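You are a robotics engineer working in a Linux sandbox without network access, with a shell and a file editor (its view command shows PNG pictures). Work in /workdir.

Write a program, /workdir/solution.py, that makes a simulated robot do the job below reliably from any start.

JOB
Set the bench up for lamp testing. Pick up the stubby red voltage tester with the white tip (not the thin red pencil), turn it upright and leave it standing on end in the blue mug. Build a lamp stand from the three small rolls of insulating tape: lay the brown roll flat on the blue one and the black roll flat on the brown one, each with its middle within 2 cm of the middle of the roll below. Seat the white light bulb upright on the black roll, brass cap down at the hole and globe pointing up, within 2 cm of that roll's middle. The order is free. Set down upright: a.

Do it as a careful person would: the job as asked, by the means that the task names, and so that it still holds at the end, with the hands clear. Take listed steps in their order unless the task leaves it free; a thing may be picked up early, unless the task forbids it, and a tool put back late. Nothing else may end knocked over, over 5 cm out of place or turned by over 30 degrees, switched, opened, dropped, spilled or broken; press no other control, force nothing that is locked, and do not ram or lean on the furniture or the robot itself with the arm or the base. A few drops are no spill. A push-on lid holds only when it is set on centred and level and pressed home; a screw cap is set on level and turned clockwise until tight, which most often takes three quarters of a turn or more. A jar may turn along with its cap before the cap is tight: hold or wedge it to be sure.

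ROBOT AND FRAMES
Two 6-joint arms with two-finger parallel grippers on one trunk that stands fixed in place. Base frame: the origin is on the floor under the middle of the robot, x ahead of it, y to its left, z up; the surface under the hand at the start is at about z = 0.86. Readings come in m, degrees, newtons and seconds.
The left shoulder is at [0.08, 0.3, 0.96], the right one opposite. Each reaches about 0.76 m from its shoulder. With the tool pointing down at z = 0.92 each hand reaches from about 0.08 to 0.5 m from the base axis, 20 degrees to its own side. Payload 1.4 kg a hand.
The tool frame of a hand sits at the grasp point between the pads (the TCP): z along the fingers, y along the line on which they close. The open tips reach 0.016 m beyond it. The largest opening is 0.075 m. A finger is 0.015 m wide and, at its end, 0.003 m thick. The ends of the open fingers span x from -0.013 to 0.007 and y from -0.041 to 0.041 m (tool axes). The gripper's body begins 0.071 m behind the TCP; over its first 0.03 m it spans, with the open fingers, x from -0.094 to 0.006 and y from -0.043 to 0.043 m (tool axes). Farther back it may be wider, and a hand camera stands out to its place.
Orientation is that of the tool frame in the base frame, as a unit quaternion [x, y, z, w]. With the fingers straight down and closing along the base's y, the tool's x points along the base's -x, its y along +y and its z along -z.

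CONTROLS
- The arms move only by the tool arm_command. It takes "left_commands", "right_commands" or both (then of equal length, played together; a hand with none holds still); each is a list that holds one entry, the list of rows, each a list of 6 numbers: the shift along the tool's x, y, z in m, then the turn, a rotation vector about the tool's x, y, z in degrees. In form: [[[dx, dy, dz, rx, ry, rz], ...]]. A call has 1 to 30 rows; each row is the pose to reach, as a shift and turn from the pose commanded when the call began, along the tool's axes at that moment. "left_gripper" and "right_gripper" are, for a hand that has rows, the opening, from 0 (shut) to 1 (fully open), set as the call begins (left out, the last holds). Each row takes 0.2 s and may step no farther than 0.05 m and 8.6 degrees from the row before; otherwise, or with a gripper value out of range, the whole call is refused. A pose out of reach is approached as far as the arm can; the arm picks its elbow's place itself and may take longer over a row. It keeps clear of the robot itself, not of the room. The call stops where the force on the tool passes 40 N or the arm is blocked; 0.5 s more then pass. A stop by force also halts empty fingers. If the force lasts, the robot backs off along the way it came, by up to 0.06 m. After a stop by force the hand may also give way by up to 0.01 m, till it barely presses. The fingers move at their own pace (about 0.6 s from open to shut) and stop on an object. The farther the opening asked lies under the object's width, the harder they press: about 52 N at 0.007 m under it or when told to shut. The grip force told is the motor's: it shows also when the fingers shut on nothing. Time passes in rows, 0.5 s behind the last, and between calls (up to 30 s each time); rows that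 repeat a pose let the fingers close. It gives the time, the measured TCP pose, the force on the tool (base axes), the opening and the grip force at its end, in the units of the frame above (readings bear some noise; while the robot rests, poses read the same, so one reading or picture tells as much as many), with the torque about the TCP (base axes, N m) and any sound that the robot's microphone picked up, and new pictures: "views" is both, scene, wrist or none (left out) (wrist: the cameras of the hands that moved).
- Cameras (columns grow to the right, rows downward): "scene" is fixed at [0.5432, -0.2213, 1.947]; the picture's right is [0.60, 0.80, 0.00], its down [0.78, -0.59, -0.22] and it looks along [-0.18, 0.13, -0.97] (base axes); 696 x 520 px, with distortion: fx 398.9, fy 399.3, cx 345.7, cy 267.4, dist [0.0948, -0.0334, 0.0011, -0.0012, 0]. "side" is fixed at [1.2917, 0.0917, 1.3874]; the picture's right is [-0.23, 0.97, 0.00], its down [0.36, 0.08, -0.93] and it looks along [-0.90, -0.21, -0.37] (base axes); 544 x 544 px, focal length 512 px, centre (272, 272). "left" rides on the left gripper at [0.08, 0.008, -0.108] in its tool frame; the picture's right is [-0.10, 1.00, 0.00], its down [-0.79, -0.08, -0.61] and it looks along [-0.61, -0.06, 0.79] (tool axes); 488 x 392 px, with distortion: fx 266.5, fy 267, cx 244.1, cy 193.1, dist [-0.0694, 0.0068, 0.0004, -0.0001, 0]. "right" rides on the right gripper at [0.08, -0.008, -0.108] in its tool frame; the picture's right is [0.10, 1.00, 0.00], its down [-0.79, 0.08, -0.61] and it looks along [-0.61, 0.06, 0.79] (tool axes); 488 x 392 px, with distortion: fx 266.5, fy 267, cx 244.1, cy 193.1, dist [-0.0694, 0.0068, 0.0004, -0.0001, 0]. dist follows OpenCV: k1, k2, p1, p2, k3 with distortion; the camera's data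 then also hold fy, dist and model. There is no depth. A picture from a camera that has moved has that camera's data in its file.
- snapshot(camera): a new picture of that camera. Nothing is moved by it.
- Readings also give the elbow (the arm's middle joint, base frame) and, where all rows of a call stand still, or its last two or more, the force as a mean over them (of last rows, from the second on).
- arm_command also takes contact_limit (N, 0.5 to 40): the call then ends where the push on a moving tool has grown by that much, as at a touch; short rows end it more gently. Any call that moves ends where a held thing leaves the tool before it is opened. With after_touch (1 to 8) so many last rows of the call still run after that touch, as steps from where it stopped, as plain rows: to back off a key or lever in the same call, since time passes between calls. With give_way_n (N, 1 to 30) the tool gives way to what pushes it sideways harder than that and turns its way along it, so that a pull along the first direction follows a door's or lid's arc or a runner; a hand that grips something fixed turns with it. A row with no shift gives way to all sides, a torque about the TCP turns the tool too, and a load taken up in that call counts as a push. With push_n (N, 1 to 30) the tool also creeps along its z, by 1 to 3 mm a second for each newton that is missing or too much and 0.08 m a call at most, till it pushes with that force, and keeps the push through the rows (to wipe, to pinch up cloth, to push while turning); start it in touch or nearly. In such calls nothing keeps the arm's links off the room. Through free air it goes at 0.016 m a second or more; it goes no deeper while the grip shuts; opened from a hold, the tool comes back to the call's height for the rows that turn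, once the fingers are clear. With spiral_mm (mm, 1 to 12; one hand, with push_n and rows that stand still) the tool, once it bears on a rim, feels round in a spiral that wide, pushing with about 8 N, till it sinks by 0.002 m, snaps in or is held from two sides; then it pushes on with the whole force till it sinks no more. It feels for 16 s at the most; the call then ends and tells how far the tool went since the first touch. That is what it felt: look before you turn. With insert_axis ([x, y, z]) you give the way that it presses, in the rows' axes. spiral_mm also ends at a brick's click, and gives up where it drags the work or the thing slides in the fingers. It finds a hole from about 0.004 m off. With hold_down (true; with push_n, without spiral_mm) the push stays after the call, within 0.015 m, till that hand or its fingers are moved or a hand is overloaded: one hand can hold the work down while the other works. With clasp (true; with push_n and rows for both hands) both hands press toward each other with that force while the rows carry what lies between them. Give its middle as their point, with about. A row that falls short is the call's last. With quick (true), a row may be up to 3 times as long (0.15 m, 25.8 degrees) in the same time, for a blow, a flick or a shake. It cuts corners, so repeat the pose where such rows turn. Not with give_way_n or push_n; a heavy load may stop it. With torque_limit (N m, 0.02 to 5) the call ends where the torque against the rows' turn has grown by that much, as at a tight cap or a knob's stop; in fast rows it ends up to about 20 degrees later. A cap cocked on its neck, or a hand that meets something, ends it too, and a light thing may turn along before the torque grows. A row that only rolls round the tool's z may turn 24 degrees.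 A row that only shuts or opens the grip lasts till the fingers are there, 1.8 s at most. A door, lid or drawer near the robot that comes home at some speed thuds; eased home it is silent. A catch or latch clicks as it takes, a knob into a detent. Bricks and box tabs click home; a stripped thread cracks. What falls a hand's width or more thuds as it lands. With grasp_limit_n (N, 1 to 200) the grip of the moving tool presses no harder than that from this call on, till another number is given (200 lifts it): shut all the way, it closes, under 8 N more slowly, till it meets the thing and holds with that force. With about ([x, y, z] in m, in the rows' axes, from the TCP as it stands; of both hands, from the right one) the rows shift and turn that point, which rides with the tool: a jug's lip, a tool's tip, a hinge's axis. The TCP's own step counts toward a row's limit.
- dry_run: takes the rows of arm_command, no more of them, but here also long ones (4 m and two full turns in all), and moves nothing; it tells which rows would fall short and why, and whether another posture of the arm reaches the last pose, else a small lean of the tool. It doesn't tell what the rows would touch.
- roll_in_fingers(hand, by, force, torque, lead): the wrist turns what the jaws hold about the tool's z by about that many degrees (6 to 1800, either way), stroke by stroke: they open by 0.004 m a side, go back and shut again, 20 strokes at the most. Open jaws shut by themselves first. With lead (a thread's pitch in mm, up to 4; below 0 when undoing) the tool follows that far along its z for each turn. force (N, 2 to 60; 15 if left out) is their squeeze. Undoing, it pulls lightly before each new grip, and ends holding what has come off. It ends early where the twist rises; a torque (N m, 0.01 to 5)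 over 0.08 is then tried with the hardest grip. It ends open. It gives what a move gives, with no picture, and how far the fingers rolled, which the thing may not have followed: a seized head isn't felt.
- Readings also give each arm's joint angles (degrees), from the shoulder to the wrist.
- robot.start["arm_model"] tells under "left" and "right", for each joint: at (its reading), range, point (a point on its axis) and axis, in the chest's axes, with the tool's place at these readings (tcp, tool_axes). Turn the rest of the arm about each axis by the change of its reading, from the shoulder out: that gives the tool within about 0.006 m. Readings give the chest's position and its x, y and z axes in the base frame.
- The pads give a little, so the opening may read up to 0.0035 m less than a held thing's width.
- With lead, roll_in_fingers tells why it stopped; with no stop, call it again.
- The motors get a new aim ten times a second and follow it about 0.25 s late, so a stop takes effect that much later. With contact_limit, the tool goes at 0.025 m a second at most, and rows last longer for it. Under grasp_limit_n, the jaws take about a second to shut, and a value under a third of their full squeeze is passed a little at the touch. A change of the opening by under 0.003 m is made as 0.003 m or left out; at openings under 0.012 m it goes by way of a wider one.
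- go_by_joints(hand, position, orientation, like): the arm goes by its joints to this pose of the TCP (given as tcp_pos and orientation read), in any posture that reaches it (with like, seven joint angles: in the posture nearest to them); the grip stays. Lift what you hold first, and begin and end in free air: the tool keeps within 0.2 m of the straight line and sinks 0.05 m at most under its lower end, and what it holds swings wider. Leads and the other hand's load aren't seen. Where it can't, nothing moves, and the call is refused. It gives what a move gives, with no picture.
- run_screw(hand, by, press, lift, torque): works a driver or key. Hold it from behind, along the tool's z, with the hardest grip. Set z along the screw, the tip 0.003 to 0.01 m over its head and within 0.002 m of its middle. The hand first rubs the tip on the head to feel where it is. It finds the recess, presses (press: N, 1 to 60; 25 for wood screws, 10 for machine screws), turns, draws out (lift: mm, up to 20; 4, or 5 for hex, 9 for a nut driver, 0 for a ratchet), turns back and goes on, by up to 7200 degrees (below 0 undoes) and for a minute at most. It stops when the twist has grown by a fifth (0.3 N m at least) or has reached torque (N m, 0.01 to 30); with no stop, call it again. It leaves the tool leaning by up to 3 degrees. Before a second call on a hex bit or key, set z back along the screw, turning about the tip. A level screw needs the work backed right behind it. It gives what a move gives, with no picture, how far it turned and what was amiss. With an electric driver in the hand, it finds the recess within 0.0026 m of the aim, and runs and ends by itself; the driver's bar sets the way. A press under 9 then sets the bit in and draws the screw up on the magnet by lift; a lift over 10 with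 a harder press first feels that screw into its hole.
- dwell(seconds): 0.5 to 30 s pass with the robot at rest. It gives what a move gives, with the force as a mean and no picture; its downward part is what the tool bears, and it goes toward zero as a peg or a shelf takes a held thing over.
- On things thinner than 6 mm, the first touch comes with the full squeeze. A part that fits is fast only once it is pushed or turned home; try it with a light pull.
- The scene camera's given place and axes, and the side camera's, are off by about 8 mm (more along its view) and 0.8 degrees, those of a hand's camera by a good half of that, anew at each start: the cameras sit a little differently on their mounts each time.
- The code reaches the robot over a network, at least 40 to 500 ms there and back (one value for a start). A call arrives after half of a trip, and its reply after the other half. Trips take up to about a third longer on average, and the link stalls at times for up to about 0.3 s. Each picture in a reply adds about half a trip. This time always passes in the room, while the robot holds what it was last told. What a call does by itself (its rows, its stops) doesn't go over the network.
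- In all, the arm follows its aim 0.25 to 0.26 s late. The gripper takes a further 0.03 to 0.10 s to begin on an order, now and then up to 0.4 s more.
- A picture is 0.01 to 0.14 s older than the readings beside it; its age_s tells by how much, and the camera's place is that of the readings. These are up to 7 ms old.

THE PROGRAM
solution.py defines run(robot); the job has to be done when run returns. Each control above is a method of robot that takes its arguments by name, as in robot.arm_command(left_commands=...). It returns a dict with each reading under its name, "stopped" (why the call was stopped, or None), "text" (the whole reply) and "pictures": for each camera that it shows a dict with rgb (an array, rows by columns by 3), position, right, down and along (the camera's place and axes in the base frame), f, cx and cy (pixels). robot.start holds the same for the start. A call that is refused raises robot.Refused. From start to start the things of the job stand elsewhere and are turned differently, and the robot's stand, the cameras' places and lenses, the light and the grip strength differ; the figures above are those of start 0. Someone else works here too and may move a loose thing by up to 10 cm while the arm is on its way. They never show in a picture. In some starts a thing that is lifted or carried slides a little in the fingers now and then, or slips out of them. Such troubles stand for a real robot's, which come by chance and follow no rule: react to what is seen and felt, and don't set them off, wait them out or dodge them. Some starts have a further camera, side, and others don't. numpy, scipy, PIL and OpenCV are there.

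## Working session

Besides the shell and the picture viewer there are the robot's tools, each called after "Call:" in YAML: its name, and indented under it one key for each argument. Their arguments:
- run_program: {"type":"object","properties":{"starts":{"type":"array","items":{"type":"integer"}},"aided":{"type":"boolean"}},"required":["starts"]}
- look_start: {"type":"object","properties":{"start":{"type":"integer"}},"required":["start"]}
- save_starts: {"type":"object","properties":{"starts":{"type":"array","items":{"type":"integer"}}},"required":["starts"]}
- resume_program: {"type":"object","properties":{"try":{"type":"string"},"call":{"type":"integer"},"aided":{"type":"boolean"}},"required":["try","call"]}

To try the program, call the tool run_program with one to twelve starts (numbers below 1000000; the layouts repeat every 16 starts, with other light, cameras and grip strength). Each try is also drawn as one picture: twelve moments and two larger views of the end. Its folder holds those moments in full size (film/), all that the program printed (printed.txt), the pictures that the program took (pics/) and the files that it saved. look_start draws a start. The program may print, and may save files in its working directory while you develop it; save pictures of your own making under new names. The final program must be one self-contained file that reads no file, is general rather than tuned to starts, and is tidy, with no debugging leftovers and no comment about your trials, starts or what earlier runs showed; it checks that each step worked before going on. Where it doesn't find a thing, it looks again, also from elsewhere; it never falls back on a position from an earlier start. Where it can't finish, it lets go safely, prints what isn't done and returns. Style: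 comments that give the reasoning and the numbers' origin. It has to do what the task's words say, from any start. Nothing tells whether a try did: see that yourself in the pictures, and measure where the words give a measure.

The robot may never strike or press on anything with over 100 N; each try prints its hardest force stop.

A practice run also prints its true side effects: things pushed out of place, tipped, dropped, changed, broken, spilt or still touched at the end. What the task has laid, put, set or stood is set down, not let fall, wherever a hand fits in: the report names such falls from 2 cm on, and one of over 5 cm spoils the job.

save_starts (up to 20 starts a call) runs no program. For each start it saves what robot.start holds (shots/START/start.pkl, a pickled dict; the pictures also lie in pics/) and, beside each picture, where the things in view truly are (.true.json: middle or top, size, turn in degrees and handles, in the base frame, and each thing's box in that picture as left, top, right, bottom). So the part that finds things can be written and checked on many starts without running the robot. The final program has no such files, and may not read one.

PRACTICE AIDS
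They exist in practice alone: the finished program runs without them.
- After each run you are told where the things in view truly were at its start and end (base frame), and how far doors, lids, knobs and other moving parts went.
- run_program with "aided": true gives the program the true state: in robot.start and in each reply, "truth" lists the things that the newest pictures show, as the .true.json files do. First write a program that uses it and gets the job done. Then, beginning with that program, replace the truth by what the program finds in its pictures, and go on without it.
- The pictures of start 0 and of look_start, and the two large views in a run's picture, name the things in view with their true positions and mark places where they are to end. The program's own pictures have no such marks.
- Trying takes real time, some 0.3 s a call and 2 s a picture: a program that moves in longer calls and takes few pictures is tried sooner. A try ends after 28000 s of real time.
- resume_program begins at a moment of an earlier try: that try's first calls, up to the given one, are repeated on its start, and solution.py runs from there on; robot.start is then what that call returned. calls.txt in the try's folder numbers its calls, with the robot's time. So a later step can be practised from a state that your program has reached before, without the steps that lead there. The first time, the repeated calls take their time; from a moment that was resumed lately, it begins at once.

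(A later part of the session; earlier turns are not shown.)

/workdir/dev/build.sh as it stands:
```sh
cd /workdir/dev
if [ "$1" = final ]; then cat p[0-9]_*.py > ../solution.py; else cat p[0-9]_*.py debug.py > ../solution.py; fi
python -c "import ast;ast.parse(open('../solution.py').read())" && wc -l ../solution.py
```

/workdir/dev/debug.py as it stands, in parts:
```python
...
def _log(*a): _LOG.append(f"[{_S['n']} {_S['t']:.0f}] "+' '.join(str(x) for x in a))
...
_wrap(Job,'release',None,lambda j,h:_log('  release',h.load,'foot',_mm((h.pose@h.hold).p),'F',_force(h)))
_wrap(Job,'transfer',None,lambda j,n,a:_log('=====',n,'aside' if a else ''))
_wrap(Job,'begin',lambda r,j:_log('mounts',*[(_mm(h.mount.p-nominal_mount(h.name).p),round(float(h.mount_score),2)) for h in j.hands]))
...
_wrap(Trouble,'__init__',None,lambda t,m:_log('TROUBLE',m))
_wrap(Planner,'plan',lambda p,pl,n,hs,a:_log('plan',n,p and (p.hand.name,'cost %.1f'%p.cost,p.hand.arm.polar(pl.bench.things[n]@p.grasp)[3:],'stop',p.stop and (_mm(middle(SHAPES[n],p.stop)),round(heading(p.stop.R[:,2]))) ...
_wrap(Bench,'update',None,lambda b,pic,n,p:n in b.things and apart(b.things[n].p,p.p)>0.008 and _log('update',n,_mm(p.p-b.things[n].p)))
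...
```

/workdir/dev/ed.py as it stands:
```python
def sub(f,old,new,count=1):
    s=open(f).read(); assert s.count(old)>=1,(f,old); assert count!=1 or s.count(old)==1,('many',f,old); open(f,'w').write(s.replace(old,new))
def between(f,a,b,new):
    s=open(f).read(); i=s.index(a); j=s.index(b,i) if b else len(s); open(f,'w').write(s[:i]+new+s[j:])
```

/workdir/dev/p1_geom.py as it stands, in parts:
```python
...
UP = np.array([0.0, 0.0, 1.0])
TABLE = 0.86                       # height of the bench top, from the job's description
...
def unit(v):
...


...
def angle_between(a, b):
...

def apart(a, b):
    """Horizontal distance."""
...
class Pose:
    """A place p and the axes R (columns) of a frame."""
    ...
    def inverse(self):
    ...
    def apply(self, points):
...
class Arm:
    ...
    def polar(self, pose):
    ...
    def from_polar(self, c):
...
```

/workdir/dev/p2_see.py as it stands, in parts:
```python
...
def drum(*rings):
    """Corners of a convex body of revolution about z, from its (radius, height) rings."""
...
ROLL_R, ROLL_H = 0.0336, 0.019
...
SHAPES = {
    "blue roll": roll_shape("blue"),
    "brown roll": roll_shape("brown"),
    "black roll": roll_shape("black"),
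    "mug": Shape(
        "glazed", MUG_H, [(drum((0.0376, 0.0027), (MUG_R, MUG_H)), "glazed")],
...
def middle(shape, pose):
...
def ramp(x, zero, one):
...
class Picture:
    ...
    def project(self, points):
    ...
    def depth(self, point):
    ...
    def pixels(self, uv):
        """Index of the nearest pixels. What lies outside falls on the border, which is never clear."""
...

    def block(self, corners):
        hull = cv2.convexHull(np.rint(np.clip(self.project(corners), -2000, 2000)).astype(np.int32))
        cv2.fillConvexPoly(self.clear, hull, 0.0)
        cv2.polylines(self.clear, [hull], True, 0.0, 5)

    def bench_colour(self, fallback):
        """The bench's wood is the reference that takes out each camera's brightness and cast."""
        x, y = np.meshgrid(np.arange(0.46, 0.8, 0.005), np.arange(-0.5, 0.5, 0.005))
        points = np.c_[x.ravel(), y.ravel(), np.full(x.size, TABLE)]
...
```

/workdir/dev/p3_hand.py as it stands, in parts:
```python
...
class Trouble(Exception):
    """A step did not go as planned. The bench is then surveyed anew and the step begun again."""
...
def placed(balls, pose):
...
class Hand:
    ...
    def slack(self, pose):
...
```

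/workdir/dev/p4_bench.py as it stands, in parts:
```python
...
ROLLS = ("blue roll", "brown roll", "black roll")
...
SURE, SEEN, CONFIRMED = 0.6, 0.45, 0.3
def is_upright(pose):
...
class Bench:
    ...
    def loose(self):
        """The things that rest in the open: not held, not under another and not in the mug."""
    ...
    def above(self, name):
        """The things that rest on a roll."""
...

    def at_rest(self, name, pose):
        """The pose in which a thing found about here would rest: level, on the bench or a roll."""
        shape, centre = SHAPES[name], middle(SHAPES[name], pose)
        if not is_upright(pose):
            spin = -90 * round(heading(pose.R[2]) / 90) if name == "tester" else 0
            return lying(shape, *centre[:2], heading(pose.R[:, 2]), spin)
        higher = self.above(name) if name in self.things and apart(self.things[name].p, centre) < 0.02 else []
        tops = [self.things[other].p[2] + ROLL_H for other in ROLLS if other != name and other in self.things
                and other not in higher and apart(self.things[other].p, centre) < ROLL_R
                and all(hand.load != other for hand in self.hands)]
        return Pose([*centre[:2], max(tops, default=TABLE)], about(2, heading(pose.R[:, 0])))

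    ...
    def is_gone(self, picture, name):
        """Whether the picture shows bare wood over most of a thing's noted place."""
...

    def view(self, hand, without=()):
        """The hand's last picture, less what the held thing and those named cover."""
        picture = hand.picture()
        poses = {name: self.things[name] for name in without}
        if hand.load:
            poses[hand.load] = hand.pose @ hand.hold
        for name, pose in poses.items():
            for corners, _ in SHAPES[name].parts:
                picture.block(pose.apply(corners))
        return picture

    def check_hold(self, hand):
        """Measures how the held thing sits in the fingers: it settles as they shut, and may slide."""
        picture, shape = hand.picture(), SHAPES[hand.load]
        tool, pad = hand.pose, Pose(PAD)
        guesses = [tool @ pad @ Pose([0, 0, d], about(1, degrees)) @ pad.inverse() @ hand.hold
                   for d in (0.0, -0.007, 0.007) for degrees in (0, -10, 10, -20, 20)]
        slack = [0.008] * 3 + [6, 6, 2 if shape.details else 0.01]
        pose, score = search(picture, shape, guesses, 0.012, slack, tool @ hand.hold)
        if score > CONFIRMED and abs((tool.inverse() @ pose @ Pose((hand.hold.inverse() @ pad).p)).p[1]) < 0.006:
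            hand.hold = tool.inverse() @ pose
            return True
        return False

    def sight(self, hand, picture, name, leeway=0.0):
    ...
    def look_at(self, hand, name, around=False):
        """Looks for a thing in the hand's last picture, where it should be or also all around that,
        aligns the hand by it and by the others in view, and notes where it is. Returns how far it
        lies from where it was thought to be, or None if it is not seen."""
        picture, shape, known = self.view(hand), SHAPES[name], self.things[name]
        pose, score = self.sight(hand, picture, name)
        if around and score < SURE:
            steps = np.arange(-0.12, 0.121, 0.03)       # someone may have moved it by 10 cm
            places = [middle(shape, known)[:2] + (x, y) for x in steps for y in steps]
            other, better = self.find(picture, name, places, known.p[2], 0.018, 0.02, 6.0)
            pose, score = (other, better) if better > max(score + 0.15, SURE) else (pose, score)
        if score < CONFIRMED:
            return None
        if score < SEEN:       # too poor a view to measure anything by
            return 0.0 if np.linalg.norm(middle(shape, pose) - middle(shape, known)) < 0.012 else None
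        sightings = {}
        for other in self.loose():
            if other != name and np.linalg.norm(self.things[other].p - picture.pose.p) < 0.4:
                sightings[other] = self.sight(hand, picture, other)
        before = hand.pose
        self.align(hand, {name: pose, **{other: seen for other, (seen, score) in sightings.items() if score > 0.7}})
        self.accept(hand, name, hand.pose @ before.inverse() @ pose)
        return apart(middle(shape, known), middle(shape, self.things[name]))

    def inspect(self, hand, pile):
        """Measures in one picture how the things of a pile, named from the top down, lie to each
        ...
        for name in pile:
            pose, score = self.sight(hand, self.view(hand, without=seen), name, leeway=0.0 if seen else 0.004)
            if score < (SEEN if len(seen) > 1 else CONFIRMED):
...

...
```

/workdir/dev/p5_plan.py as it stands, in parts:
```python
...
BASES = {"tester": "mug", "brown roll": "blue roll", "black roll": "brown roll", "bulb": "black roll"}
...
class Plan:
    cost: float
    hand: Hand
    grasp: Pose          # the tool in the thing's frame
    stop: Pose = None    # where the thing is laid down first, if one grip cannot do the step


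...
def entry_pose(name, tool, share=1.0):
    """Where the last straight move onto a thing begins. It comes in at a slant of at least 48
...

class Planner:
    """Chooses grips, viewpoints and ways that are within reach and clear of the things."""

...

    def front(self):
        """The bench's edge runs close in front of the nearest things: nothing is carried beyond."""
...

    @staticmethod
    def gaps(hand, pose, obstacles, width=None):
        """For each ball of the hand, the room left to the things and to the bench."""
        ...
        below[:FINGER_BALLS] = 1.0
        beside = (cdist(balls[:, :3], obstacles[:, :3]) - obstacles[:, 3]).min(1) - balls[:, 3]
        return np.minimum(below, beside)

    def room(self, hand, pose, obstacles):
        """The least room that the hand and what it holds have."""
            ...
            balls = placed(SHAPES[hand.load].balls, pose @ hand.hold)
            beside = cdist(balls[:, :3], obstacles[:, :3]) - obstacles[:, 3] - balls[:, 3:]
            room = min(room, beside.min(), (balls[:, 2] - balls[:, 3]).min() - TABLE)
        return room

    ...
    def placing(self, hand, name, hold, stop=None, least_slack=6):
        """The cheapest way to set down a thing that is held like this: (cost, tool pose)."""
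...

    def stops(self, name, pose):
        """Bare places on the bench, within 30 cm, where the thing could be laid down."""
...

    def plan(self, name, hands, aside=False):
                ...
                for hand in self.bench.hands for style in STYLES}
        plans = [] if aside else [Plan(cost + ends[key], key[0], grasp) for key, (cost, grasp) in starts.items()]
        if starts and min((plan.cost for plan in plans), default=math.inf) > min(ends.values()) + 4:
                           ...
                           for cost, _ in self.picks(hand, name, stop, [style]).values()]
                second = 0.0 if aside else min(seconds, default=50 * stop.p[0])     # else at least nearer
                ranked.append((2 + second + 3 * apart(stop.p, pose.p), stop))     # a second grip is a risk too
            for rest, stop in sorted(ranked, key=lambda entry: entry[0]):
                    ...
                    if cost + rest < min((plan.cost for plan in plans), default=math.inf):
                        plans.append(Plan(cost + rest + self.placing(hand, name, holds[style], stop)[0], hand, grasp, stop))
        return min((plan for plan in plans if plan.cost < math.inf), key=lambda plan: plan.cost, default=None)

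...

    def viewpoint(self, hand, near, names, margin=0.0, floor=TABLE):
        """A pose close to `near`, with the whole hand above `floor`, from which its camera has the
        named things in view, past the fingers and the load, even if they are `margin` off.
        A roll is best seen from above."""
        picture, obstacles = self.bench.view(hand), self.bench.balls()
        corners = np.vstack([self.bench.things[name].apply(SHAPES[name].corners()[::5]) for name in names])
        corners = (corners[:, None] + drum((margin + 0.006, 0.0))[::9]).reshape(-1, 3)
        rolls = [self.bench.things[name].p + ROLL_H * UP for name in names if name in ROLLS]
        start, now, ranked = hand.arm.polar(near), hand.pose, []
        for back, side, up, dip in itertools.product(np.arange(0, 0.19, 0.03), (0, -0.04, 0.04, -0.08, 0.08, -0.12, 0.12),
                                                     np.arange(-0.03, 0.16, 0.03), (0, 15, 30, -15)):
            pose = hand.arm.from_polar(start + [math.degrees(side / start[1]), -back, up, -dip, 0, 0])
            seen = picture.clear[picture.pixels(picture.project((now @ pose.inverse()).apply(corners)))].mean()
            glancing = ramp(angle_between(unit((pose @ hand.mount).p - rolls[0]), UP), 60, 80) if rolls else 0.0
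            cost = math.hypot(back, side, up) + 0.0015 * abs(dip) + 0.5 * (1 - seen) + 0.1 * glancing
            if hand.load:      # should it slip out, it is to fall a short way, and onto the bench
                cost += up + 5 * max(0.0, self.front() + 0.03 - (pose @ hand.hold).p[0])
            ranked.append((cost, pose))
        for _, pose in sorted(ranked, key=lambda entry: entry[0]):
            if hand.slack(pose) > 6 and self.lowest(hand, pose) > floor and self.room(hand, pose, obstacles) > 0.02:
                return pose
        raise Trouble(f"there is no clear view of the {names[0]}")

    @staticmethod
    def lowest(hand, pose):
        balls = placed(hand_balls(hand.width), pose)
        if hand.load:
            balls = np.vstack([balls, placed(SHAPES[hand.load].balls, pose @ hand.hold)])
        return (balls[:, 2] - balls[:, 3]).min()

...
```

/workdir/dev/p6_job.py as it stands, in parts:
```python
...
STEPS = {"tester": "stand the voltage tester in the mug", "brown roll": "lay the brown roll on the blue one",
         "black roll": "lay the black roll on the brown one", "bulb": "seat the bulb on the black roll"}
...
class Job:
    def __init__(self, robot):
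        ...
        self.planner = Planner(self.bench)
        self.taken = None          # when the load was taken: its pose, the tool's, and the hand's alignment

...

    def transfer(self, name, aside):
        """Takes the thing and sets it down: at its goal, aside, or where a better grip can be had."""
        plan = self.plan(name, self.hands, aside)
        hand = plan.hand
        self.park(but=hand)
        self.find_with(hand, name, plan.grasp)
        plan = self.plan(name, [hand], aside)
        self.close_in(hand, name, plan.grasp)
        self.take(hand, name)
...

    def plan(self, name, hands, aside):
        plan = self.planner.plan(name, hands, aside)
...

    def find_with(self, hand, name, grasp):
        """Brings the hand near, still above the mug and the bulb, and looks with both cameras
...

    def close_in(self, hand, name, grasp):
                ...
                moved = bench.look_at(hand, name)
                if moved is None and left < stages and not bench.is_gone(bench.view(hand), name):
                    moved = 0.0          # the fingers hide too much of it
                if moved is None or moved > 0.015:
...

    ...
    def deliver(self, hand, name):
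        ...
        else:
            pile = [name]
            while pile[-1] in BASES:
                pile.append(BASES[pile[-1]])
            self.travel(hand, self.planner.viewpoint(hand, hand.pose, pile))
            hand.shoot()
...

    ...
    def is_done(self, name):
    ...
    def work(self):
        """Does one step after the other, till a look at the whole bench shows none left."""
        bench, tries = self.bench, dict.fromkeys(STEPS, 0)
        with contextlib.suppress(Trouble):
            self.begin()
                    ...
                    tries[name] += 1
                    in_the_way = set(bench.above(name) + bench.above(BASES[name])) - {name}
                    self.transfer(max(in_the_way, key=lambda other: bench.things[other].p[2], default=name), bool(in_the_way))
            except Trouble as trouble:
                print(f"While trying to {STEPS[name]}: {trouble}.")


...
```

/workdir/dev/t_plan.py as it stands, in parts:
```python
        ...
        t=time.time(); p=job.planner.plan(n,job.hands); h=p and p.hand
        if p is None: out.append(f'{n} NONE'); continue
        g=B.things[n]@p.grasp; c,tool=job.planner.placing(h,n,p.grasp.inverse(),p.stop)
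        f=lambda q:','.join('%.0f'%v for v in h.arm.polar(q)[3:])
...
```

View /workdir/v/b.jpg

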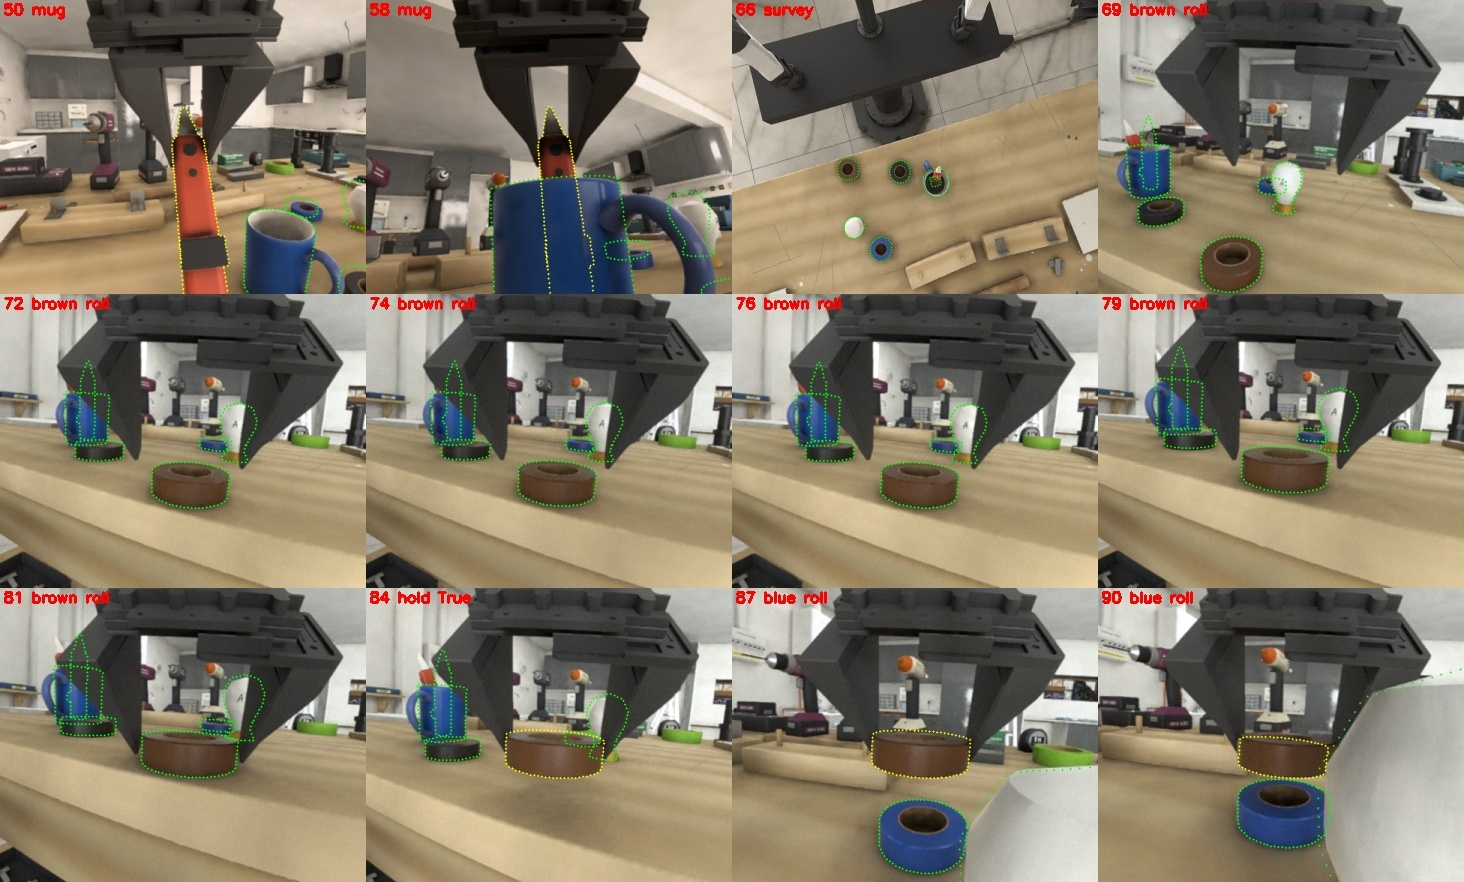

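```bash
cd /workdir/dev && cat > /tmp/e6.py <<'EOF'
import sys; sys.path.insert(0,'/workdir/dev')
from ed import *
f='p2_see.py'
sub(f,'''    def block(self, corners):
        hull = cv2.convexHull(np.rint(np.clip(self.project(corners), -2000, 2000)).astype(np.int32))
        cv2.fillConvexPoly(self.clear, hull, 0.0)
        cv2.polylines(self.clear, [hull], True, 0.0, 5)
''','''    def block(self, corners):
        """Marks what a convex body covers."""
        corners = corners[self.depth(corners) > 0]
        if len(corners):
            hull = cv2.convexHull(np.rint(np.clip(self.project(corners), -2000, 2000)).astype(np.int32))
            cv2.fillConvexPoly(self.clear, hull, 0.0)
            cv2.polylines(self.clear, [hull], True, 0.0, 5)
''')
f='p4_bench.py'
between(f,'    def view(self, hand','    def check_hold','''    def view(self, hand, name=None, without=()):
        """The hand's last picture, less what hides the named thing: the load, things that are
        clearly nearer to the camera, and those listed."""
        picture, poses = hand.picture(), dict(self.things)
        if hand.load:
            poses[hand.load] = hand.pose @ hand.hold
        distances = {other: np.linalg.norm(middle(SHAPES[other], pose) - picture.pose.p) for other, pose in poses.items()}
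        for other, pose in poses.items():
            nearer = distances[other] < distances.get(name, 0.0) - 0.04 and not (other == "tester" and is_upright(pose))
            if other != name and (other == hand.load or nearer or other in without):
                for corners, _ in SHAPES[other].parts:
                    picture.block(pose.apply(corners))
        return picture

''')
sub(f,'picture, shape = hand.picture(), SHAPES[hand.load]','picture, shape = self.view(hand, hand.load), SHAPES[hand.load]')
sub(f,'''        if score > CONFIRMED and abs((tool.inverse() @ pose @ Pose((hand.hold.inverse() @ pad).p)).p[1]) < 0.006:
            hand.hold = tool.inverse() @ pose
            return True
        return False
''','''        if score < CONFIRMED:
            return False
        hold = tool.inverse() @ pose
        if abs((hold @ hand.hold.inverse() @ pad).p[1]) > 0.004:      # it cannot slide toward a pad
            return False
        hand.hold = hold
        return True
''')
sub(f,'self.view(hand), SHAPES[name], self.things[name]','self.view(hand, name), SHAPES[name], self.things[name]')
sub(f,'self.view(hand, without=seen)','self.view(hand, name, seen)')
f='p6_job.py'
sub(f,'bench.is_gone(bench.view(hand), name):','bench.is_gone(bench.view(hand, name), name):')
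sub(f,'bench.is_gone(bench.view(hand), name)\n','bench.is_gone(bench.view(hand, name), name)\n')
f='p5_plan.py'
between(f,'    def viewpoint(self','    @staticmethod\n    def lowest','''    def viewpoint(self, hand, near, names, margin=0.0, floor=TABLE):
        """A pose close to `near`, with the whole hand above `floor`, from which its camera has the
        named things in view, past the fingers, the load and the other things, even if they are
        `margin` off. A roll is best seen from above."""
        bench = self.bench
        picture, obstacles, others = bench.view(hand), bench.balls(), bench.balls(but=names + bench.below(names[0]))
        corners = np.vstack([bench.things[name].apply(SHAPES[name].corners()[::7]) for name in names])
        corners = (corners[:, None] + drum((margin + 0.006, 0.0))[::9]).reshape(-1, 3)
        tops = [bench.things[name].p + ROLL_H * UP for name in names if name in ROLLS]
        start, now, ranked = hand.arm.polar(near), hand.pose, []
        for back, side, up, dip in itertools.product(np.arange(0, 0.19, 0.03), np.arange(-0.12, 0.13, 0.04),
                                                     np.arange(-0.03, 0.16, 0.03), (0, 15, 30, -15)):
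            pose = hand.arm.from_polar(start + [math.degrees(side / start[1]), -back, up, -dip, 0, 0])
            if hand.slack(pose) < 6 or self.lowest(hand, pose) < floor:
                continue
            eye = (pose @ hand.mount).p
            seen = picture.clear[picture.pixels(picture.project((now @ pose.inverse()).apply(corners)))]
            seen = (seen * is_in_sight(eye, corners, others)).mean()
            glancing = ramp(angle_between(unit(eye - tops[0]), UP), 60, 80) if tops else 0.0
            cost = math.hypot(back, side, up) + 0.0015 * abs(dip) + 0.5 * (1 - seen) + 0.1 * glancing
            if hand.load:      # should it slip out, it is to fall a short way, and onto the bench
                cost += up + 5 * max(0.0, self.front() + 0.03 - (pose @ hand.hold).p[0])
            ranked.append((cost, pose))
        for _, pose in sorted(ranked, key=lambda entry: entry[0]):
            if self.room(hand, pose, obstacles) > 0.02:
                return pose
        raise Trouble(f"there is no clear view of the {names[0]}")

''')
sub(f,'''class Planner:''','''def is_in_sight(eye, points, balls):
    """For each point, whether the line to it from the eye passes all the balls."""
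    lines, centres = points - eye, balls[:, :3] - eye
    lengths = np.linalg.norm(lines, axis=1, keepdims=True)
    along = lines @ centres.T / lengths
    hit = ((centres ** 2).sum(1) - along ** 2 < balls[:, 3] ** 2) & (along > 0) & (along < lengths)
    return ~hit.any(1)


class Planner:''')
sub(f,'''    def stops(self, name, pose):''','''    def is_crowded(self, name, plan):
        """Whether the bulb, which a light touch knocks over, is within 15 mm of the hand in this plan."""
        if plan is None:
            return True
        tools = [self.bench.things[name] @ plan.grasp, self.placing(plan.hand, name, plan.grasp.inverse(), plan.stop, 0)[1]]
        bulb = placed(SHAPES["bulb"].balls, self.bench.things["bulb"])
        balls = np.vstack([plan.hand.balls(pose) for tool in tools if tool for pose in (tool, entry_pose(name, tool))])
        return (cdist(balls[:, :3], bulb[:, :3]) - bulb[:, 3] - balls[:, 3:]).min() < 0.015

    def stops(self, name, pose):''')
sub(f,'''                second = 0.0 if aside else min(seconds, default=50 * stop.p[0])     # else at least nearer
''','''                second = min(seconds, default=50 * stop.p[0])       # failing that, at least nearer
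                if aside:          # out of the way of the hand's camera, which stands out 16 cm
                    second += 5 * ramp(min(apart(stop.p, other.p) for other in self.bench.things.values()
                                           if other is not pose), 0.2, 0.1)
''')
f='p4_bench.py'
sub(f,'''    def at_rest(self, name, pose):''','''    def below(self, name):
        """The rolls that a thing rests on, from the top down."""
        rolls = [roll for roll in ROLLS if roll in self.things and name in self.above(roll)]
        return sorted(rolls, key=lambda roll: -self.things[roll].p[2])

    def at_rest(self, name, pose):''')
f='p6_job.py'
sub(f,'''            pile = [name]
            while pile[-1] in BASES:
                pile.append(BASES[pile[-1]])
''','''            pile = [name] + self.bench.below(name)
''')
sub(f,'''    def transfer(self, name, aside):
        """Takes the thing and sets it down: at its goal, aside, or where a better grip can be had."""
        plan = self.plan(name, self.hands, aside)
        hand = plan.hand
''','''    def advance(self, name):
        """Moves the thing toward its goal, or first moves aside what is in the way of that."""
        bench = self.bench
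        in_the_way = set(bench.above(name) + bench.above(BASES[name])) - {name}
        if not in_the_way:
            plan = self.planner.plan(name, self.hands)
            if name != "bulb" and "bulb" in bench.loose() and not self.made_room and self.planner.is_crowded(name, plan):
                in_the_way, self.made_room = {"bulb"}, True
        if in_the_way:
            name = max(in_the_way, key=lambda other: bench.things[other].p[2])
            plan = self.planner.plan(name, self.hands, aside=True)
        if plan is None:
            raise Trouble(f"there is no way to move the {name} from where it is")
        self.transfer(plan.hand, name, plan.grasp, aside=bool(in_the_way))

    def transfer(self, hand, name, grasp, aside):
        """Takes the thing and sets it down: at its goal, aside, or where a better grip can be had."""
''')
sub(f,'''        self.find_with(hand, name, plan.grasp)
        plan = self.plan(name, [hand], aside)
''','''        self.find_with(hand, name, grasp)
        plan = self.planner.plan(name, [hand], aside)
        if plan is None:
            raise Trouble(f"the {name} is out of the {hand.name} hand's reach")
''')
between(f,'    def plan(self, name, hands, aside):','    def find_with','')
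sub(f,'''                    in_the_way = set(bench.above(name) + bench.above(BASES[name])) - {name}
                    self.transfer(max(in_the_way, key=lambda other: bench.things[other].p[2], default=name), bool(in_the_way))
''','''                    self.advance(name)
''')
sub(f,'''        bench, tries = self.bench, dict.fromkeys(STEPS, 0)
''','''        tries = dict.fromkeys(STEPS, 0)
''')
sub(f,'''        self.taken = None ''','''        self.made_room = False     # whether the bulb has been moved out of the hands' way
        self.taken = None ''')
f='debug.py'
sub(f,"lambda j,n,a:_log('=====',n,'aside' if a else ''))","lambda j,h,n,g,aside:_log('=====',n,'aside' if aside else ''))")
sub(f,"lambda p,pl,n,hs,a:_log('plan'","lambda p,pl,n,*a,**k:_log('plan'")
sub('t_plan.py',"        if p is None: out.append(f'{n} NONE'); continue\n","""        if n!='bulb' and job.planner.is_crowded(n,p):
            q=job.planner.plan('bulb',job.hands,True); out.append(f"ASIDE {q.hand.name} c{q.cost:.1f} {1000*B.things['bulb'].p[:2]}>{1000*q.stop.p[:2]}"); B.things['bulb']=q.stop; p=job.planner.plan(n,job.hands); h=p and p.hand
        if p is None: out.append(f'{n} NONE'); continue
""")
EOF
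python /tmp/e6.py; sh build.sh; (python t_plan.py 0 1 2 3 4 5 6 7 > /tmp/a.txt & python t_plan.py 8 9 10 11 12 13 14 15 > /tmp/b.txt; wait); cat /tmp/a.txt /tmp/b.txt | sed 's/ [0-9]*s / /g'
```

```text
1725 ../solution.py
0 tes l sp17/193 c5.8 [5,-2,19]>[88,6,-0] gap10 | bro r sp134/50 c0.7 [35,-1,1]>[35,-2,3] gap23 | bla r sp223/43 c0.7 [35,-1,2]>[35,-2,3] gap23 | bul r sp51/96 c0.3 [55,3,-2]>[55,-3,2] gap51
1 tes l sp15/130 c3.3 [0,-0,-32]>[83,-6,1] gap13 | bro r sp146/46 c0.9 [40,-2,3]>[39,9,-11] gap21 | bla r sp162/39 c0.8 [40,2,-2]>[39,9,-11] gap22 | bul r sp44/96 c0.4 [60,3,-2]>[60,3,-2] gap27
2 tes l sp16/60 c6.7 [27,-38,-122]>[55,-1,-18] gap12 | bro r sp123/31 c1.1 [45,1,-1]>[45,3,-3] gap16 | bla r sp208/24 c1.3 [45,-0,0]>[45,3,-3] gap17 | bul r sp18/78 c1.1 [65,-1,1]>[65,4,-2] gap28
3 tes l sp30/28 c8.6 [20,-1,3]>[4,-20,77] gap65 skew-0 STOP(0.51,0.14,-100) | tes l sp26/26 c4.4 [3,11,77]>[87,-3,0] gap11 | bro r sp83/42 c0.7 [30,-0,1]>[30,-1,2] gap23 | bla r sp100/34 c0.7 [30,-0,0]>[30,-1,2] gap23 | bul r sp42/109 c0.3 [55,-3,2]>[55,-2,1] gap68
4 tes l sp56/154 c2.2 [-4,3,31]>[78,-6,1] gap14 | bro r sp223/36 c0.7 [25,-1,2]>[25,4,-9] gap24 | bla r sp172/49 c0.7 [30,1,-2]>[30,5,-8] gap23 | bul r sp59/37 c0.0 [35,-2,3]>[35,-0,0] gap71
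5 tes l sp21/71 c6.5 [12,9,52]>[83,0,-0] gap13 | bro r sp196/32 c0.8 [35,-3,4]>[35,2,-3] gap23 | bla r sp161/46 c0.8 [40,2,-3]>[40,2,-3] gap22 | bul r sp70/36 c0.1 [45,-2,2]>[45,3,-3] gap70
6 tes l sp32/80 c6.2 [19,-8,22]>[1,-20,87] gap65 skew-0 STOP(0.47,0.24,-100) | tes l sp84/36 c2.2 [-0,5,87]>[78,9,-2] gap14 | bro r sp41/137 c0.7 [30,2,-3]>[30,-4,6] gap23 | bla l sp68/43 c0.7 [35,1,-2]>[35,-2,3] gap23 | bul r sp42/216 c0.4 [60,-3,2]>[60,2,-1] gap67
7 tes l sp43/80 c2.9 [3,-6,-72]>[78,-2,0] gap14 | bro r sp202/67 c0.8 [35,2,-2]>[35,-0,0] gap23 | bla r sp133/59 c0.8 [35,3,-4]>[35,-0,0] gap23 | bul r sp50/47 c0.0 [40,-2,2]>[40,-0,0] gap41
8 tes l sp55/25 c2.8 [0,-0,-79]>[83,6,-1] gap13 | bro r sp152/41 c0.9 [30,-3,5]>[28,-11,20] gap23 | bla r sp123/38 c0.8 [30,-0,1]>[29,-6,11] gap22 | bul r sp182/49 c0.0 [40,1,-1]>[40,-2,2] gap70
9 tes l sp44/42 c5.7 [5,2,-25]>[1,5,-79] gap64 skew0 STOP(0.50,0.18,-120) | tes l sp65/28 c2.3 [2,10,101]>[73,-4,1] gap16 | bro r sp186/86 c0.7 [20,0,-1]>[20,-0,1] gap24 | bla r sp76/77 c0.7 [20,0,-1]>[20,-0,1] gap24 | bul r sp102/79 c0.0 [30,1,-1]>[30,-1,1] gap71
10 tes l sp167/52 c2.4 [7,-19,-111]>[77,3,-1] gap14 | bro r sp205/41 c0.8 [35,1,-1]>[35,-4,5] gap23 | bla r sp137/34 c0.8 [35,0,-0]>[35,-4,5] gap23 | bul r sp49/46 c0.1 [45,-3,3]>[45,3,-3] gap70
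11 tes l sp174/-2 c5.3 [39,9,-11]>[34,-49,-132] gap10 | bro r sp143/31 c0.7 [25,2,-4]>[25,-2,3] gap24 | bla r sp134/44 c0.7 [30,1,-1]>[30,-2,3] gap23 | bul r sp33/97 c0.2 [50,-2,2]>[50,-3,2] gap69
12 tes l sp29/213 c2.7 [-0,-0,25]>[83,4,-0] gap13 | bro r sp151/32 c0.8 [40,2,-2]>[40,3,-3] gap22 | bla r sp177/46 c0.9 [45,2,-2]>[45,3,-3] gap22 | bul r sp25/79 c0.6 [60,2,-1]>[60,4,-2] gap67
13 tes l sp16/99 c4.1 [3,4,39]>[83,-9,1] gap13 | bro r sp150/41 c0.7 [25,2,-4]>[25,-1,1] gap24 | bla r sp167/33 c0.7 [25,-1,2]>[25,-1,1] gap24 | bul r sp53/106 c0.2 [50,4,-3]>[50,-1,1] gap69
14 tes l sp30/51 c3.7 [13,-33,-114]>[63,1,-17] gap11 | bro r sp48/111 c0.7 [25,1,-2]>[25,1,-1] gap24 | bla r sp98/81 c0.8 [20,-1,2]>[20,0,-1] gap24 | bul r sp30/189 c0.4 [55,-2,2]>[55,1,-1] gap68
15 tes l sp17/186 c5.5 [-0,-5,4]>[83,7,-1] gap13 | ASIDE right c2.5 [ 566. -210.]>[ 606. -370.] | bro r sp297/40 c0.9 [45,2,-2]>[45,-3,3] gap22 | bla r sp186/34 c0.9 [45,-3,3]>[45,-3,3] gap22 | bul r sp136/47 c0.3 [55,-2,2]>[55,-3,2] gap68
```

```bash
cd /workdir/dev && cat > /tmp/e7.py <<'EOF'
import sys; sys.path.insert(0,'/workdir/dev')
from ed import *
f='p5_plan.py'
between(f,'    def is_crowded','    def stops(self','''    def is_crowded(self, name, plan):
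        """Whether the bulb, which a light touch knocks over, comes within 15 mm of the hand in this
        plan, or stands near enough to be the reason why there is none."""
        things = self.bench.things
        if plan is None:
            return min(apart(things["bulb"].p, things[other].p) for other in (name, BASES[name])) < 0.15
        tools = [things[name] @ plan.grasp, self.placing(plan.hand, name, plan.grasp.inverse(), plan.stop, 0)[1]]
        balls = np.vstack([plan.hand.balls(pose) for tool in tools if tool for pose in (tool, entry_pose(name, tool))])
        return gaps_between(balls, placed(SHAPES["bulb"].balls, things["bulb"])).min() < 0.015

''')
sub(f,'''def is_in_sight(''','''def gaps_between(balls, others):
    """For each ball, the room to the nearest of the others."""
    return (cdist(balls[:, :3], others[:, :3]) - others[:, 3]).min(1) - balls[:, 3]


def is_in_sight(''')
sub(f,'''        beside = (cdist(balls[:, :3], obstacles[:, :3]) - obstacles[:, 3]).min(1) - balls[:, 3]
        return np.minimum(below, beside)''','''        return np.minimum(below, gaps_between(balls, obstacles))''')
sub(f,'''            beside = cdist(balls[:, :3], obstacles[:, :3]) - obstacles[:, 3] - balls[:, 3:]
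            room = min(room, beside.min(), ''','''            room = min(room, gaps_between(balls, obstacles).min(), ''')
f='p6_job.py'
between(f,'    def advance(self','    def transfer(self','''    def advance(self, name):
        """Moves the thing toward its goal, or first moves aside what is in the way of that."""
        bench, planner = self.bench, self.planner
        on_top = set(bench.above(name) + bench.above(BASES[name])) - {name}
        plan = None if on_top else planner.plan(name, self.hands)
        if on_top:
            plan = planner.plan(max(on_top, key=lambda other: bench.things[other].p[2]), self.hands, aside=True)
        elif name != "bulb" and "bulb" in bench.things and not self.is_done("bulb") and planner.is_crowded(name, plan):
            plan = planner.plan("bulb", self.hands, aside=True) or plan
        if plan is None:
            raise Trouble("the arms find no way to do it")
        self.transfer(plan.hand, plan.name, plan.grasp, aside=plan.name != name)

''')
sub(f,'''        self.made_room = False     # whether the bulb has been moved out of the hands' way
''','')
f='p5_plan.py'
sub(f,'''    cost: float
    hand: Hand
''','''    cost: float
    name: str
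    hand: Hand
''')
sub(f,'Plan(cost + ends[key], key[0], grasp)','Plan(cost + ends[key], name, key[0], grasp)')
sub(f,'''                        plans.append(Plan(cost + rest + self.placing(hand, name, holds[style], stop)[0], hand, grasp, stop))''',
'''                        cost += rest + self.placing(hand, name, holds[style], stop)[0]
                        plans.append(Plan(cost, name, hand, grasp, stop))''')
EOF
python /tmp/e7.py; sh build.sh; python t_plan.py 15 | cut -c1-200
```

```text
1728 ../solution.py
15 tes l 6s sp17/186 c5.5 [-0,-5,4]>[83,7,-1] gap13 | ASIDE right c2.5 [ 566. -210.]>[ 606. -370.] | bro r 3s sp297/40 c0.9 [45,2,-2]>[45,-3,3] gap22 | bla r 1s sp186/34 c0.9 [45,-3,3]>[45,-3,3] gap22
```

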